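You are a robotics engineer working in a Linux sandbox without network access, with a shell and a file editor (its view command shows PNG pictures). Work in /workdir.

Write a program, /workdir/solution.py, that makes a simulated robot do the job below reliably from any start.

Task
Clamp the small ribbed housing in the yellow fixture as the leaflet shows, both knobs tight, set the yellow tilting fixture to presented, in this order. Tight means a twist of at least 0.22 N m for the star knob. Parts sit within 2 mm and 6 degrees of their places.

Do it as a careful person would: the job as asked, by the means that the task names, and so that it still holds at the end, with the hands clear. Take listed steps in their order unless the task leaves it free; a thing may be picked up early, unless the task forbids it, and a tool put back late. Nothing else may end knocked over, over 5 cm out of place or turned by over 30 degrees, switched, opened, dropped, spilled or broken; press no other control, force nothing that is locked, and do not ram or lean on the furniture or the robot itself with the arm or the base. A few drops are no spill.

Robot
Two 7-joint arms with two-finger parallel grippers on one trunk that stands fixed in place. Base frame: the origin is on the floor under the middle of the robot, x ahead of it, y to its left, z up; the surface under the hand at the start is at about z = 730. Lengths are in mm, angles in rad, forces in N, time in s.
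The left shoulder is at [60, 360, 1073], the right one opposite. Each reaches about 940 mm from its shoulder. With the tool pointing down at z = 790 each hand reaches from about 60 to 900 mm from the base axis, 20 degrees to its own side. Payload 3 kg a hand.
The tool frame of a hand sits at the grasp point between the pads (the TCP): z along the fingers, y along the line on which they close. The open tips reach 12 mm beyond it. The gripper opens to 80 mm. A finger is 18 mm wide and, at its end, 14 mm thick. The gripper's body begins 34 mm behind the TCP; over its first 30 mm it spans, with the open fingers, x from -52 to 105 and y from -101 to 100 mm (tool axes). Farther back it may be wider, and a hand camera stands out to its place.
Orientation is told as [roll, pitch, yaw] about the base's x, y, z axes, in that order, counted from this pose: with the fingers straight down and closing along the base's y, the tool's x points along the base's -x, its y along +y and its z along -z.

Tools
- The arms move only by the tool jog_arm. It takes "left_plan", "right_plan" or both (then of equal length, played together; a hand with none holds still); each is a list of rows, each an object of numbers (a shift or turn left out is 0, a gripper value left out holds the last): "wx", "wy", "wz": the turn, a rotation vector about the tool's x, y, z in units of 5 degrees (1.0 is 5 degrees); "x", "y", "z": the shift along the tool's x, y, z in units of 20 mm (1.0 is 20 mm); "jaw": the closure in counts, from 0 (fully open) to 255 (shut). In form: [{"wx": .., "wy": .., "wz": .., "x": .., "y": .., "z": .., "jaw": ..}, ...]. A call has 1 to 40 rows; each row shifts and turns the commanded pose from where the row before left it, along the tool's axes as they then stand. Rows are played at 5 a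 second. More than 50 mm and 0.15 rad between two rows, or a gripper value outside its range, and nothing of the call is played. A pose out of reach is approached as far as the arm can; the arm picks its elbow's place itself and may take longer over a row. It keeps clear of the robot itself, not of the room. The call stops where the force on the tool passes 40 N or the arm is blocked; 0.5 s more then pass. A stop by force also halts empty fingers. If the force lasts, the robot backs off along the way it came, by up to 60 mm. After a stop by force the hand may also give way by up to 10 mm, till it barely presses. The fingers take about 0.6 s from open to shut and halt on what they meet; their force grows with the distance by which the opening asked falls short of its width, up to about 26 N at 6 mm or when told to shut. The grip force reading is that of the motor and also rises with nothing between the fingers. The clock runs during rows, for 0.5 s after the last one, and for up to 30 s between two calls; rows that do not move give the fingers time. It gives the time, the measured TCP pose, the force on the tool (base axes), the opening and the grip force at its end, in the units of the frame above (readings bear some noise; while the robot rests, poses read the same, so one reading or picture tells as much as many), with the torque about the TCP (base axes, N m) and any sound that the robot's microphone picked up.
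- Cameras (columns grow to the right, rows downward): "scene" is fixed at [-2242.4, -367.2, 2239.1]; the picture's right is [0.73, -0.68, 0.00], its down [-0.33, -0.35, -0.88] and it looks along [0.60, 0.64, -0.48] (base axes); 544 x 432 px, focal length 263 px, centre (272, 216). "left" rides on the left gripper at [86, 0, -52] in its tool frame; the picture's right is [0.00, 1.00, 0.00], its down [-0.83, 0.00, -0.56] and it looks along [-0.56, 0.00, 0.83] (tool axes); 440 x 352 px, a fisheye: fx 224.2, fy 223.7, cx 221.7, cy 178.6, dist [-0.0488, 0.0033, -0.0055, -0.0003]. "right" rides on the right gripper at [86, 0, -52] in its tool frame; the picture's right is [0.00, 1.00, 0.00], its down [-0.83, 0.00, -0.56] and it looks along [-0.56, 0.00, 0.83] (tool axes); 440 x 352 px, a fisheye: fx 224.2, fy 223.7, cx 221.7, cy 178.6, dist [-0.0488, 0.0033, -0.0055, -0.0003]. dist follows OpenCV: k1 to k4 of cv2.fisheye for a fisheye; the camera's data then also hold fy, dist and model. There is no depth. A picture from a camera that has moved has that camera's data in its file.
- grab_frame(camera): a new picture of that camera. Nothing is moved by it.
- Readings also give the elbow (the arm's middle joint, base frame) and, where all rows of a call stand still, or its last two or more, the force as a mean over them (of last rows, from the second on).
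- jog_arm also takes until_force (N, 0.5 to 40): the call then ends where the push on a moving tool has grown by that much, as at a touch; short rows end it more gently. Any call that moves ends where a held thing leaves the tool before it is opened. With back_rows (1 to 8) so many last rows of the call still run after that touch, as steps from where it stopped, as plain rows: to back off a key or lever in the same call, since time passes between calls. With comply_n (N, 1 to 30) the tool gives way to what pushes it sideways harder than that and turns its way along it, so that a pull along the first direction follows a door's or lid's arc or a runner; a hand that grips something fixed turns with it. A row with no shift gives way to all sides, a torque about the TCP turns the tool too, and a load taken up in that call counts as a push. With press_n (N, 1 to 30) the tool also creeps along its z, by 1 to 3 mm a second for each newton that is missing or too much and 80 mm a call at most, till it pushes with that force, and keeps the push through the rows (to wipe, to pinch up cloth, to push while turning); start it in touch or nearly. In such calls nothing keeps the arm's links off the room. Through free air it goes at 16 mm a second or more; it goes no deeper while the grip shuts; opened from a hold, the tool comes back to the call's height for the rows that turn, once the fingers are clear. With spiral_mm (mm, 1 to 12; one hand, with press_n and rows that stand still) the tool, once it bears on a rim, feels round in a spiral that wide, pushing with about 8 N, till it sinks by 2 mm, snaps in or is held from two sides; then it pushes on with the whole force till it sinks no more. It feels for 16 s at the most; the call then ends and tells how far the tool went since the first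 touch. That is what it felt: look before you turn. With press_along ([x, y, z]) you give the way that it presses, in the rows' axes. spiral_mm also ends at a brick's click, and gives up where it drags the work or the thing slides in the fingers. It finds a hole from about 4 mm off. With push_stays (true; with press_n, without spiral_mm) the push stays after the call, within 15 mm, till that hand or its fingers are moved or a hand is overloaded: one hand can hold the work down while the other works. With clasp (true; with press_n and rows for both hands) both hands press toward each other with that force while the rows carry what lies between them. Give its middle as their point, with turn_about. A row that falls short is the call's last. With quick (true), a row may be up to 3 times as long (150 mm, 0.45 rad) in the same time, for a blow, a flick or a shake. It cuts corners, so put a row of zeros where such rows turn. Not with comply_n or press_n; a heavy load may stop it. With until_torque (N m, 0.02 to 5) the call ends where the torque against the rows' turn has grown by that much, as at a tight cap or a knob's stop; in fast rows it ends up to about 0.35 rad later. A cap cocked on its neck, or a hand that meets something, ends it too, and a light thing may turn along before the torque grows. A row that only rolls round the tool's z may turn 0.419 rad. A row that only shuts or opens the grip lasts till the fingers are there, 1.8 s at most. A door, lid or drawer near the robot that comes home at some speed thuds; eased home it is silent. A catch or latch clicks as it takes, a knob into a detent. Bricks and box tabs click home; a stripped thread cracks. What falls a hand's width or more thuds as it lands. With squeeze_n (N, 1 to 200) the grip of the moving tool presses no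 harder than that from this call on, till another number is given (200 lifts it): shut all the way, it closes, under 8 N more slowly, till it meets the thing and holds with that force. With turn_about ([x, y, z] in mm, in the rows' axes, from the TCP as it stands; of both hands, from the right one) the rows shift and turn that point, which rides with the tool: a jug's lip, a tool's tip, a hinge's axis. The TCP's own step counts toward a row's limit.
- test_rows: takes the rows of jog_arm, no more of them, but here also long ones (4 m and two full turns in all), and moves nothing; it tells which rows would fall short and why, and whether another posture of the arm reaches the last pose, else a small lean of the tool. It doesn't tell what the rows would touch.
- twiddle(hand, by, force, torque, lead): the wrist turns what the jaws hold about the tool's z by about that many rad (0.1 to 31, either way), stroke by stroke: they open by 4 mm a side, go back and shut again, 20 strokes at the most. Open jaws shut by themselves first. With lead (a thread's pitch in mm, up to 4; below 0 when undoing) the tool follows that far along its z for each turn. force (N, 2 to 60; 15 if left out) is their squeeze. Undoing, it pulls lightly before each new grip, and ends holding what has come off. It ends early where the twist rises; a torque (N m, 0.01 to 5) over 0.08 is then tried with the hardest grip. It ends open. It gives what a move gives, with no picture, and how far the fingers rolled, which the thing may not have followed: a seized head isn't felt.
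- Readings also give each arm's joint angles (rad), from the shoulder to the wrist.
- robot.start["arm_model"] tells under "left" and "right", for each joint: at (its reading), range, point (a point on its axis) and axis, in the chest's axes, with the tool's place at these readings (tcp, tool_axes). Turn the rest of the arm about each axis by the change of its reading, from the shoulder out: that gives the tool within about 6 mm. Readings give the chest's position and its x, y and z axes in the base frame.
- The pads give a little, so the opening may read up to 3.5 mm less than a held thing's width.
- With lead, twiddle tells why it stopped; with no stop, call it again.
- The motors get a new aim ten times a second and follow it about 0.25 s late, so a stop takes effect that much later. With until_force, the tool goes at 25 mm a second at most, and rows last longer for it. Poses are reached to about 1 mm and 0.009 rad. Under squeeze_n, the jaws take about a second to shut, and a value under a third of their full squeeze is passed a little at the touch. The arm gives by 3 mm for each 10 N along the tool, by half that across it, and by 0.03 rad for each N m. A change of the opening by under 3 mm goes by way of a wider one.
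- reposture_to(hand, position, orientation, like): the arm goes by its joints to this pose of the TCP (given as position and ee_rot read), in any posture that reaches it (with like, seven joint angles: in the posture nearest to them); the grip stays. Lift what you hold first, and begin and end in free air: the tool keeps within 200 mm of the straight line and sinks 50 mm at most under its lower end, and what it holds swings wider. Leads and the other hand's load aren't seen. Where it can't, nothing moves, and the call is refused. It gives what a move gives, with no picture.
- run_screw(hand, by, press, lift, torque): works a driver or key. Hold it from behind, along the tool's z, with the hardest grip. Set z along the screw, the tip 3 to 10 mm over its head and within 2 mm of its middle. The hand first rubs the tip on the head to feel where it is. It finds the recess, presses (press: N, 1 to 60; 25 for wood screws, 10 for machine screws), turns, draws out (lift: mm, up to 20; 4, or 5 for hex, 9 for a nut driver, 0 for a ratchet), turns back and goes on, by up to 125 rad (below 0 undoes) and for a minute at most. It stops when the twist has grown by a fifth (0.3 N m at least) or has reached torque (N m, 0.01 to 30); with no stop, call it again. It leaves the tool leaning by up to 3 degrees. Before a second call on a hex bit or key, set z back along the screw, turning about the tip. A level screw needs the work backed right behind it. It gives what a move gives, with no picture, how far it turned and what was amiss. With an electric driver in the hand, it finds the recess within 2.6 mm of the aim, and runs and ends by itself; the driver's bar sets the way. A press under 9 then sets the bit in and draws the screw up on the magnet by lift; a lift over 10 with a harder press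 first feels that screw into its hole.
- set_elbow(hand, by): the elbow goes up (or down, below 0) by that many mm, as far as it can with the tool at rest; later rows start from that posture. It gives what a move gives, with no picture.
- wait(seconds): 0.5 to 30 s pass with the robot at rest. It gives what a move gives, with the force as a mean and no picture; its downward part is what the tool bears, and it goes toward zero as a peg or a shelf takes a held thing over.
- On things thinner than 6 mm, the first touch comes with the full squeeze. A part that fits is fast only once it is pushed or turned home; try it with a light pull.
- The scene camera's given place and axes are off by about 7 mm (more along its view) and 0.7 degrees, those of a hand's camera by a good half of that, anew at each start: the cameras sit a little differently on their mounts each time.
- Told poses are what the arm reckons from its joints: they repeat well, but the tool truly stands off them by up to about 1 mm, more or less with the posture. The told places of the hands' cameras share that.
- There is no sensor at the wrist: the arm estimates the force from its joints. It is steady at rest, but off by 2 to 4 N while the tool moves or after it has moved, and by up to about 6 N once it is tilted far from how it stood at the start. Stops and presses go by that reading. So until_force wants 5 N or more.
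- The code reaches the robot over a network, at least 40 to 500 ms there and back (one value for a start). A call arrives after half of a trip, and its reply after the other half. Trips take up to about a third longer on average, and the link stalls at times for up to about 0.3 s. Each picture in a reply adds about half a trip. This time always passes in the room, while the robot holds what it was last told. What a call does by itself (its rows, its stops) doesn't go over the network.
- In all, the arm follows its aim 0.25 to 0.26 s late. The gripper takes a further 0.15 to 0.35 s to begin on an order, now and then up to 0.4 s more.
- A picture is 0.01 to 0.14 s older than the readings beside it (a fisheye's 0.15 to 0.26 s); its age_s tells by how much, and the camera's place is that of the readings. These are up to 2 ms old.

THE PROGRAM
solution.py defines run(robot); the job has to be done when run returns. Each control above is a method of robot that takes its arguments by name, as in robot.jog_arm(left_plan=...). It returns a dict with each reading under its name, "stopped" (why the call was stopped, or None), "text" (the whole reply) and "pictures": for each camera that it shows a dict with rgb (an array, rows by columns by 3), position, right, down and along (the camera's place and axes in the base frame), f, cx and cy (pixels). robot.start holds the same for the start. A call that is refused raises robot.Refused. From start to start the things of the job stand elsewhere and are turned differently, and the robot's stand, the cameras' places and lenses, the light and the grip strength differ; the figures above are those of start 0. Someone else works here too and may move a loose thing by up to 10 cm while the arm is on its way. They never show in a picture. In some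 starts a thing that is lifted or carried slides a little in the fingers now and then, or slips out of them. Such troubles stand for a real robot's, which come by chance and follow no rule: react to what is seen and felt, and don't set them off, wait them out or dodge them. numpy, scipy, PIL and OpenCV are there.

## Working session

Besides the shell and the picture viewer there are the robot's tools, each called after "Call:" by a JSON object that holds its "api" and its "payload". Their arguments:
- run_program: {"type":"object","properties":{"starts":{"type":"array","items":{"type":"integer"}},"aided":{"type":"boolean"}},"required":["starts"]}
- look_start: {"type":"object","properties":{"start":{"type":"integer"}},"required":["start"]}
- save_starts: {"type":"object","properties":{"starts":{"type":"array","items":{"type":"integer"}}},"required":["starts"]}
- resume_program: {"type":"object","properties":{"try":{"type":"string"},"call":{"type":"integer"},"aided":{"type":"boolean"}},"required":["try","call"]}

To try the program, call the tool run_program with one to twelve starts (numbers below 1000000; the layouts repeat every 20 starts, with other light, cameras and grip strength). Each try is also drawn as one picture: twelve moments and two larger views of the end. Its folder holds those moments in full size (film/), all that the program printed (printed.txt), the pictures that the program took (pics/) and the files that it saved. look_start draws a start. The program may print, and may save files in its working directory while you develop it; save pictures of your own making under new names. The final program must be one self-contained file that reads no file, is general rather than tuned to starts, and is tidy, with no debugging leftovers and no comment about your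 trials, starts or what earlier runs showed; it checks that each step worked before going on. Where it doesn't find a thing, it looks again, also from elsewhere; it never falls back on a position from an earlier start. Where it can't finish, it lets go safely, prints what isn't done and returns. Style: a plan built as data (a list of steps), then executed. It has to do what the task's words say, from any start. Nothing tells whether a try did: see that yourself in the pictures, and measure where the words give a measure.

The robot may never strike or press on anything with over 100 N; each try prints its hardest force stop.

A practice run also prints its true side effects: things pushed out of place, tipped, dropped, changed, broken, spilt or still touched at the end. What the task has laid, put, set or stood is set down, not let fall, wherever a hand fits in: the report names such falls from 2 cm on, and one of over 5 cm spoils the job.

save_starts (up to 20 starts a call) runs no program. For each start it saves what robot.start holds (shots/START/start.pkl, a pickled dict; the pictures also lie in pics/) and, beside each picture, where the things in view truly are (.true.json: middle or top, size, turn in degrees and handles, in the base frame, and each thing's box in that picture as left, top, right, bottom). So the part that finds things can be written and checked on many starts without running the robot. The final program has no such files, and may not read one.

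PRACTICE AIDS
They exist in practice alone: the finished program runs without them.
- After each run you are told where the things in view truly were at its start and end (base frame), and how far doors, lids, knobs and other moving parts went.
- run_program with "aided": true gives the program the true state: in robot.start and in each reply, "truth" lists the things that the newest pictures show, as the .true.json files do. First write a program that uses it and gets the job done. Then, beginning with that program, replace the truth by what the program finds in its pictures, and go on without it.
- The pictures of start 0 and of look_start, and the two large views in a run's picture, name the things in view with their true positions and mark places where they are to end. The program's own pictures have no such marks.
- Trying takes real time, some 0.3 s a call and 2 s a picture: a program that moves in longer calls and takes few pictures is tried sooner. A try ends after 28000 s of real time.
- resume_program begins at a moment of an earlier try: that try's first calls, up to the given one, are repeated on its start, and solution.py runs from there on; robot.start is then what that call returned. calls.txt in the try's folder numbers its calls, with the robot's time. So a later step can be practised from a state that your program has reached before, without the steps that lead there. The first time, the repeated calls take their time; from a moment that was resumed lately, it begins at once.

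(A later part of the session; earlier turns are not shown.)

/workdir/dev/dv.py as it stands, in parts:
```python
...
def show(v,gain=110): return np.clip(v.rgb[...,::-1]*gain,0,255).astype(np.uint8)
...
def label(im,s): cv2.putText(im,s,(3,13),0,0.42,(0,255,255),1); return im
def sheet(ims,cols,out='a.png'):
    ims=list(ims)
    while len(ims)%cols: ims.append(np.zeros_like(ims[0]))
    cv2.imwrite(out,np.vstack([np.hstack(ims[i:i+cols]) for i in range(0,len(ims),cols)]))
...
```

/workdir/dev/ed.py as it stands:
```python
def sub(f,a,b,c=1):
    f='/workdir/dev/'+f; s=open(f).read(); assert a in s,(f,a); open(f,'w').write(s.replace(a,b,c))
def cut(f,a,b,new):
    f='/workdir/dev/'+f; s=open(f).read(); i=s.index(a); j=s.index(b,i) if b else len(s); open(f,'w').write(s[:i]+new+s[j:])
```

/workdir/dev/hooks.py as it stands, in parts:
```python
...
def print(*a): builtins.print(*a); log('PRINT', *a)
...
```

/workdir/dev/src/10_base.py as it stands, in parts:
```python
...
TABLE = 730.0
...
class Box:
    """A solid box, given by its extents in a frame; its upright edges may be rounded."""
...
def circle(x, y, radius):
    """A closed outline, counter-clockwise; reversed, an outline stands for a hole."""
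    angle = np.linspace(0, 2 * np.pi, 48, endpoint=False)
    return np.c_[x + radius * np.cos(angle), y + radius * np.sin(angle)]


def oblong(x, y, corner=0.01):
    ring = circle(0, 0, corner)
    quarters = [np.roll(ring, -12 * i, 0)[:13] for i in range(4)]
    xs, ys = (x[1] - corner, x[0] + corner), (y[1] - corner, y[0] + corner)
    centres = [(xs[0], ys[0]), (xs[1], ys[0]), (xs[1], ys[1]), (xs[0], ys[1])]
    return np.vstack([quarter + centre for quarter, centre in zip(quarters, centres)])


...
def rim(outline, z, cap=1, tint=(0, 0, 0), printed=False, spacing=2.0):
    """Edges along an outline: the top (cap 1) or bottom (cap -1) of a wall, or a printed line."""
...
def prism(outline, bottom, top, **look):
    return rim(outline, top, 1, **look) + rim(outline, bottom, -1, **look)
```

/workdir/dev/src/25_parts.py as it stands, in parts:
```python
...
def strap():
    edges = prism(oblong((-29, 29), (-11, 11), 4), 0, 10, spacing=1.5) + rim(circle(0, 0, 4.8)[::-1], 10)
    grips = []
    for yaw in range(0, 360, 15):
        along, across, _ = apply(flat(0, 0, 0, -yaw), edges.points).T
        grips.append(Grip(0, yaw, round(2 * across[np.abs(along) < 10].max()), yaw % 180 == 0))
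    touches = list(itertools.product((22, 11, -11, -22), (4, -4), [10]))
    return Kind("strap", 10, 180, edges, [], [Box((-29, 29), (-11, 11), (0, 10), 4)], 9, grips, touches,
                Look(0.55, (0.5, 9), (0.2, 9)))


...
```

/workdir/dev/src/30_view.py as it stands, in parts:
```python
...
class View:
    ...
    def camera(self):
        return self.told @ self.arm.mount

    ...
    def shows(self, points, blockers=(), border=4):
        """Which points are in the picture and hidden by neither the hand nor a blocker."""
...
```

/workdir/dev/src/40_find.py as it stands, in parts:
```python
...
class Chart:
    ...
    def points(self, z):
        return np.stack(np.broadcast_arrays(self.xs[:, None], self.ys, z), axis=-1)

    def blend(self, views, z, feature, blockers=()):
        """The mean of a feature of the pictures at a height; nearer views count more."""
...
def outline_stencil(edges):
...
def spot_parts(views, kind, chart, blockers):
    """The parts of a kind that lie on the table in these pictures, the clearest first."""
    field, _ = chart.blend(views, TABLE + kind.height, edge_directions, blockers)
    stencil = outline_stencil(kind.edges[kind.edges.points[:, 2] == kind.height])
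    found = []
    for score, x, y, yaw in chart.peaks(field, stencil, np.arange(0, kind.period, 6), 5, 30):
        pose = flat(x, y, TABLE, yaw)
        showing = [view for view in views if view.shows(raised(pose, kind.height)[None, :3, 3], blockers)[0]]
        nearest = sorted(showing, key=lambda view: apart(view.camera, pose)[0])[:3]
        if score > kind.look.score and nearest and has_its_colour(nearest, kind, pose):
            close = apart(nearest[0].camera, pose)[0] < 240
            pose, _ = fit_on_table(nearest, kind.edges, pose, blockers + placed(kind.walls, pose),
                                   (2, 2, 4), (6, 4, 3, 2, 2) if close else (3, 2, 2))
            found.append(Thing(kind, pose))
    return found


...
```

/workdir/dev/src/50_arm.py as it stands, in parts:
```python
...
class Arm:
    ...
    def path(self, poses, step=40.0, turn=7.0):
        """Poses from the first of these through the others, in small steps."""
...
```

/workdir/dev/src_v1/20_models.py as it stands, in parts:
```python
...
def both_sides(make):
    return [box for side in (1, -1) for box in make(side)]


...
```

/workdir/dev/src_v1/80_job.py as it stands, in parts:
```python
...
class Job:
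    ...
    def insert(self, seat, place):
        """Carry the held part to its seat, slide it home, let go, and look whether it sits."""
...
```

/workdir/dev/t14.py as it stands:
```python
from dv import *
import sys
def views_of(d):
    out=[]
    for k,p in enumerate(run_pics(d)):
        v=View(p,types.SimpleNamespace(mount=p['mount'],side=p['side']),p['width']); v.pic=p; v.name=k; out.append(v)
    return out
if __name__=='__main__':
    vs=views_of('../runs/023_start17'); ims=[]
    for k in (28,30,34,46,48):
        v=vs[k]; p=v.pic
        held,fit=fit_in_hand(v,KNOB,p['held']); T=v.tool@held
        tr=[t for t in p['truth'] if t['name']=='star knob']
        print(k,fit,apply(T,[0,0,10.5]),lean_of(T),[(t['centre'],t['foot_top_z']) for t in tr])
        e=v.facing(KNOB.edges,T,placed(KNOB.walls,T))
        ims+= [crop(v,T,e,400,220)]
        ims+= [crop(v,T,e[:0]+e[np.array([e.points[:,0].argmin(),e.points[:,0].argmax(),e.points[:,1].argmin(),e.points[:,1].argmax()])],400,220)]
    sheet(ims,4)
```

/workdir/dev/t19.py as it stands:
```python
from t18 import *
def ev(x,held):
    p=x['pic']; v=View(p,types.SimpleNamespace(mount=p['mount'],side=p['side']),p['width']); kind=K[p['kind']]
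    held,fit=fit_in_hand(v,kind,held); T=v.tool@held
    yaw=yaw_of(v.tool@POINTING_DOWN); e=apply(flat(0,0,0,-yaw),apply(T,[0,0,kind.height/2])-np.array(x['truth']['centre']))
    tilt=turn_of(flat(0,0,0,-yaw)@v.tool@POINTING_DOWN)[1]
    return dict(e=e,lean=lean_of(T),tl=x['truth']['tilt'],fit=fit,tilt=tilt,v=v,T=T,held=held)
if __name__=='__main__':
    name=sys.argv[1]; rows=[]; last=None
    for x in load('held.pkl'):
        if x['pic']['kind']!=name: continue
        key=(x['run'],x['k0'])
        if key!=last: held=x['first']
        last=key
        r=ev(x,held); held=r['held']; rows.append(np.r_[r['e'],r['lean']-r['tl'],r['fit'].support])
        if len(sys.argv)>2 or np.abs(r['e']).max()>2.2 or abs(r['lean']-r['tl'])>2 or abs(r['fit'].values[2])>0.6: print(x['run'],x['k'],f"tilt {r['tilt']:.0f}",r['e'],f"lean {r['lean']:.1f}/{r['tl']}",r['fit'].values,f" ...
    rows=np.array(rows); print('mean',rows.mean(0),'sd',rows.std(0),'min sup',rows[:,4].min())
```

View /workdir/dev/a.png

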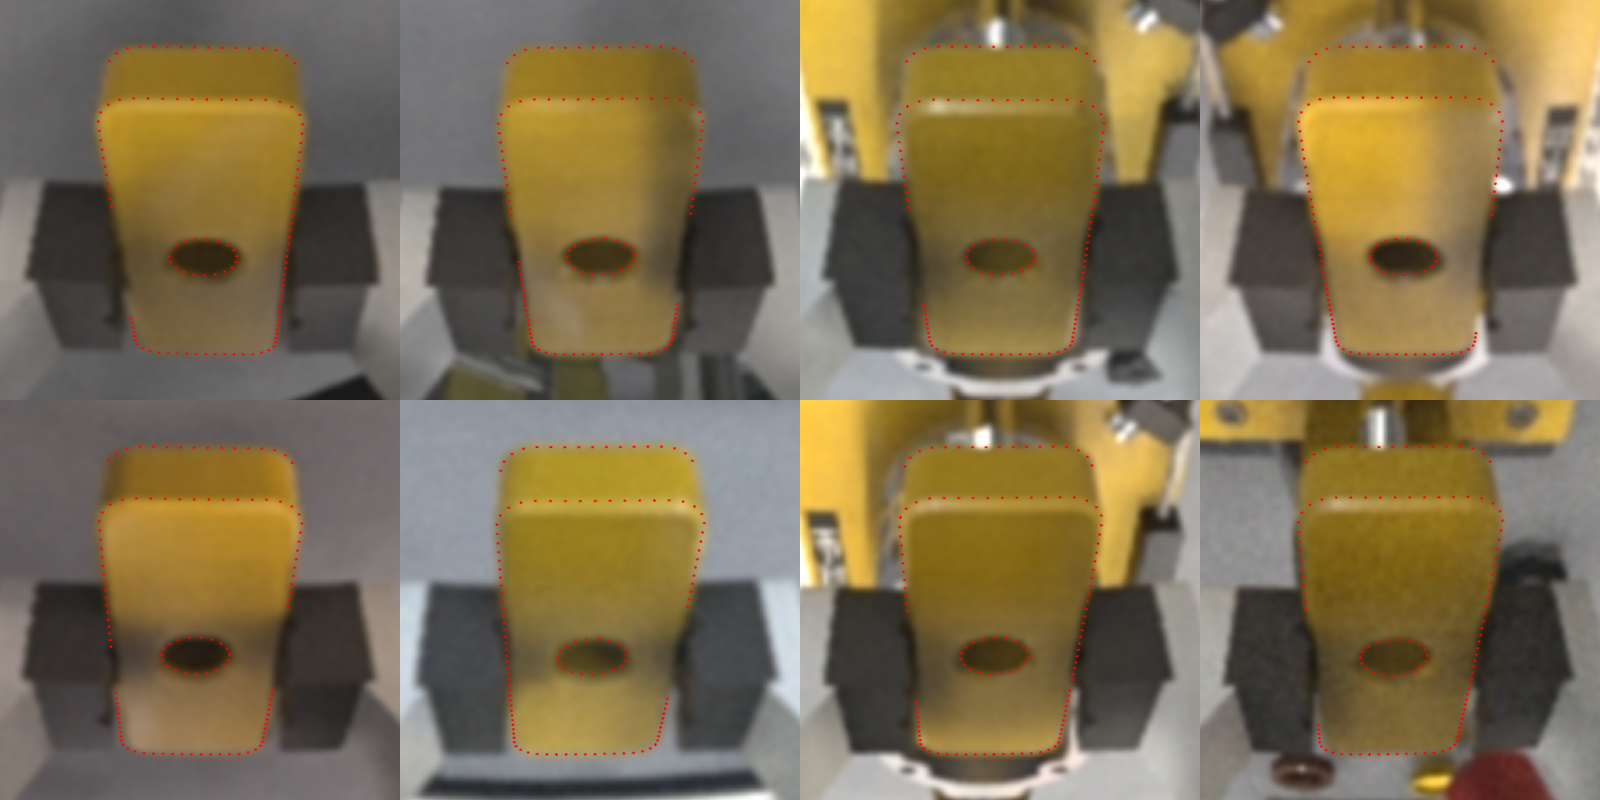

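```bash
cd /workdir/dev; cat > /tmp/e.py <<'E'
import sys; sys.path.insert(0,'/workdir/dev')
from ed import *
sub('src/25_parts.py','''    edges = prism(oblong((-29, 29), (-11, 11), 4), 0, 10, spacing=1.5) + rim(circle(0, 0, 4.8)[::-1], 10)''','''    edges = prism(oblong((-29.65, 29.65), (-10.9, 10.9), 4.1), 0.9, 9.1, spacing=1.5)
    edges += prism(circle(0, 0, 4.45)[::-1], 0.9, 9.1, spacing=1.5)
    walls = both_sides(lambda side: [Box((-27, 27), (side * 4.8, side * 10), (1.4, 8.6)),
                                     Box((side * 4.8, side * 28), (-9, 9), (1.4, 8.6))])''')
sub('src/25_parts.py','''edges, [], [Box((-29, 29), (-11, 11), (0, 10), 4)], 9''','''edges, walls, [Box((-30, 30), (-11, 11), (0, 10), 4)], 9''')
sub('src/40_find.py','''    field, _ = chart.blend(views, TABLE + kind.height, edge_directions, blockers)
    stencil = outline_stencil(kind.edges[kind.edges.points[:, 2] == kind.height])''','''    heights = kind.edges.points[:, 2]
    field, _ = chart.blend(views, TABLE + heights.max(), edge_directions, blockers)
    stencil = outline_stencil(kind.edges[heights == heights.max()])''')
E
python /tmp/e.py; python t19.py strap
```

```text
028_start6 32 tilt -0 [ 1.95  0.29 -0.54] lean 0.4/0 [-0.52 -0.28  1.27 -0.25 -0.14 -0.02] 0.83 124
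028_start6 33 tilt 1 [-1.27 -0.27  0.77] lean 0.9/1 [ 0.86  0.07  3.99 -0.01 -0.46  0.25] 0.74 111
028_start8 17 tilt 11 [2.53 0.37 0.52] lean 0.4/0 [-0.08 -0.08 -0.   -0.04 -0.14 -0.19] 0.60 115
028_start8 21 tilt -25 [ 2.52 -1.75  1.91] lean 0.4/0 [-3.01 -0.32 -0.45 -0.08  0.14  0.91] 0.61 117
028_start8 22 tilt -25 [6.33 0.62 0.73] lean 3.5/4 [-1.71  0.17  4.02 -0.14  3.51 -0.8 ] 0.60 91
028_start8 23 tilt -29 [0.68 0.56 1.66] lean 1.0/1 [ 5.05  0.17 -2.88  0.51 -0.14  0.21] 0.61 113
029_start41 20 tilt -0 [ 1.29 -2.4   0.23] lean 0.8/1 [-0.03 -0.11  0.01  0.33 -0.04  1.44] 0.66 116
029_start42 27 tilt 0 [2.42 0.5  0.19] lean 0.8/0 [-1.02  0.94  1.19  0.64 -0.66 -0.  ] 0.72 119
029_start43 21 tilt 4 [ 1.21 -2.25  0.34] lean 4.1/5 [-0.13 -0.03 -0.01 -0.16 -0.1  -0.  ] 0.72 117
029_start43 26 tilt -1 [ 0.37 -2.62  1.  ] lean 0.8/1 [-0.09 -0.31  0.01  0.16 -0.1   1.2 ] 0.73 115
029_start44 17 tilt -0 [0.14 2.31 0.92] lean 0.4/0 [-0.84 -0.05  0.01  0.18  0.37  0.81] 0.66 115
029_start44 18 tilt 3 [ 2.41 -0.53  0.57] lean 3.9/4 [ 0.03  0.2   0.01 -0.03  0.04 -1.23] 0.61 121
029_start44 22 tilt 0 [ 3.25 -0.97 -1.08] lean 0.7/0 [-1.88  0.19  1.47  0.27 -0.39  0.29] 0.77 126
029_start44 23 tilt -1 [ 3.34 -0.58 -0.81] lean 0.8/1 [ 0.14  0.11 -0.01 -0.16  0.17 -0.77] 0.72 124
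029_start44 24 tilt 0 [ 3.91 -0.89 -0.41] lean 0.3/0 [-0.01 -0.02 -0.01 -0.19  0.04  0.01] 0.74 124
029_start44 25 tilt 1 [ 3.96 -0.81 -1.04] lean 0.5/1 [ 0.01 -0.02 -0.01 -0.13 -0.02 -0.05] 0.73 124
029_start52 25 tilt -3 [-2.2   0.34  0.18] lean 1.6/2 [ 0.   -0.06  0.02 -0.04  0.11 -0.38] 0.72 120
029_start56 18 tilt -1 [-2.21 -1.19  1.28] lean 0.2/0 [ 0.17 -0.06  0.02 -0.06  0.46 -0.18] 0.69 114
029_start56 19 tilt -1 [-2.67 -1.41  1.65] lean 0.9/1 [-0.03 -0.05  0.   -0.18 -0.27 -0.03] 0.77 118
mean [ 0.07 -0.32  0.41  0.05  0.7 ] sd [1.51 1.07 0.52 0.4  0.05] min sup 0.49822798039890687
```

```bash
cd /workdir/dev; grep -nE "pic|slip|recover|look_for|survey|notice" ../runs/029_start47/log.txt | sed -n 30,52p | cut -c1-150; grep -nE "pic|slip|recover|look_for|survey|notice" ../runs/029_start50/log.txt | sed -n 15,36p | cut -c1-150; cat > t24.py <<'E'
from t14 import *
ims=[]
for d,pt,first in (('47',(395,-88,740),21),('50',(816,499,755),13)):
    vs=views_of('../runs/029_start'+d)[first:]
    vs=[v for v in vs if v.shows(np.array([pt],float))[0]]
    vs=sorted(vs[:12],key=lambda v:np.linalg.norm(v.camera[:3,3]-pt))[:4]
    print(d,[(v.name,round(np.linalg.norm(v.camera[:3,3]-pt))) for v in vs])
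    ims+=[label(show(v),f'{d} {v.name}') for v in vs]
sheet(ims,4)
E
python t24.py
```

```text
83:[99 136s]   pic 23 lay_down left [387, -79, 805]y-45t0
84:[99 136s]   notice s[387, -79, 730]y33 k[377, 48, 730]y46 k[757, -100, 730]y49 
87:[105 146s]   pic 24 approach right [385, -79, 804]y33t0
88:[105 146s]   notice s[390, -77, 730]y33 k[380, 53, 730]y42 k[757, -100, 730]y49 
92:[110 153s]   pic 25 insert right [390, -78, 804]y33t0
93:[110 153s] PRINT   trouble: the strap slipped from the right hand
94:[110 153s] recover 
95:[111 153s]   pic 26 recover left [417, 440, 1100]y-0t0
96:[112 153s]   pic 27 recover right [390, -78, 804]y33t0
98:[112 153s] survey 
99:[116 158s]   pic 28 survey right [497, -208, 1000]y-0t20
100:[119 160s]   pic 29 survey right [496, 32, 1000]y-0t20
101:[125 167s]   pic 30 survey left [497, 372, 1000]y0t20
102:[128 169s]   pic 31 survey left [497, 133, 999]y0t20
104:[128 169s]   notice k[379, 49, 730]y47 k[760, -101, 730]y50 (5.0)
107:[128 169s] recover 
108:[129 169s]   pic 32 recover left [497, 133, 999]y0t20
109:[130 169s]   pic 33 recover right [422, -439, 1099]y0t0
111:[130 169s] survey 
112:[133 177s]   pic 34 survey left [637, 373, 980]y-0t10
113:[136 180s]   pic 35 survey left [637, 133, 981]y0t10
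114:[141 186s]   pic 36 survey right [636, -208, 979]y-0t10
115:[144 188s]   pic 37 survey right [636, 33, 981]y0t10
24:[40 76s]   pic 11 approach left [740, 467, 828]y45t0
25:[40 76s]   notice h[742, 466, 730]y45 s[482, 269, 730]y114 s[767, 319, 730]y70 k[720, 47, 730]y28 k[518, 33, 730]y32 
29:[45 86s]   pic 12 insert left [741, 467, 828]y45t0
33:[47 90s] PRINT   trouble: something slipped from the left hand
34:[47 90s] recover 
35:[48 90s]   pic 13 recover left [741, 467, 908]y45t0
36:[49 90s]   pic 14 recover right [420, -439, 1101]y-0t0
38:[49 90s] survey 
39:[53 97s]   pic 15 survey left [499, 521, 1000]y0t20
40:[56 101s]   pic 16 survey left [498, 282, 1001]y-0t20
41:[61 108s]   pic 17 survey right [498, -59, 1000]y0t20
42:[64 112s]   pic 18 survey right [500, 181, 1000]y0t20
44:[64 112s]   notice s[483, 269, 730]y114 s[766, 321, 730]y70 k[719, 48, 730]y29 k[518, 32, 730]y32 (8.8)
47:[64 112s] recover 
48:[65 112s]   pic 19 recover left [420, 439, 1099]y-0t0
49:[66 112s]   pic 20 recover right [500, 181, 1000]y0t20
51:[66 112s] survey 
52:[69 126s]   pic 21 survey right [640, -59, 980]y0t10
53:[72 129s]   pic 22 survey right [613, 158, 980]y0t10
54:[77 138s]   pic 23 survey left [639, 522, 980]y0t10
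55:[80 142s]   pic 24 survey left [639, 280, 980]y0t10
57:[80 142s]   notice s[484, 270, 730]y113 s[768, 319, 730]y69 k[517, 32, 730]y33 k[719, 47, 730]y28 (9.4)
47 [(27, 147), (25, 148), (24, 151), (23, 156)]
50 [(13, 271), (23, 394), (25, 450), (24, 450)]
```

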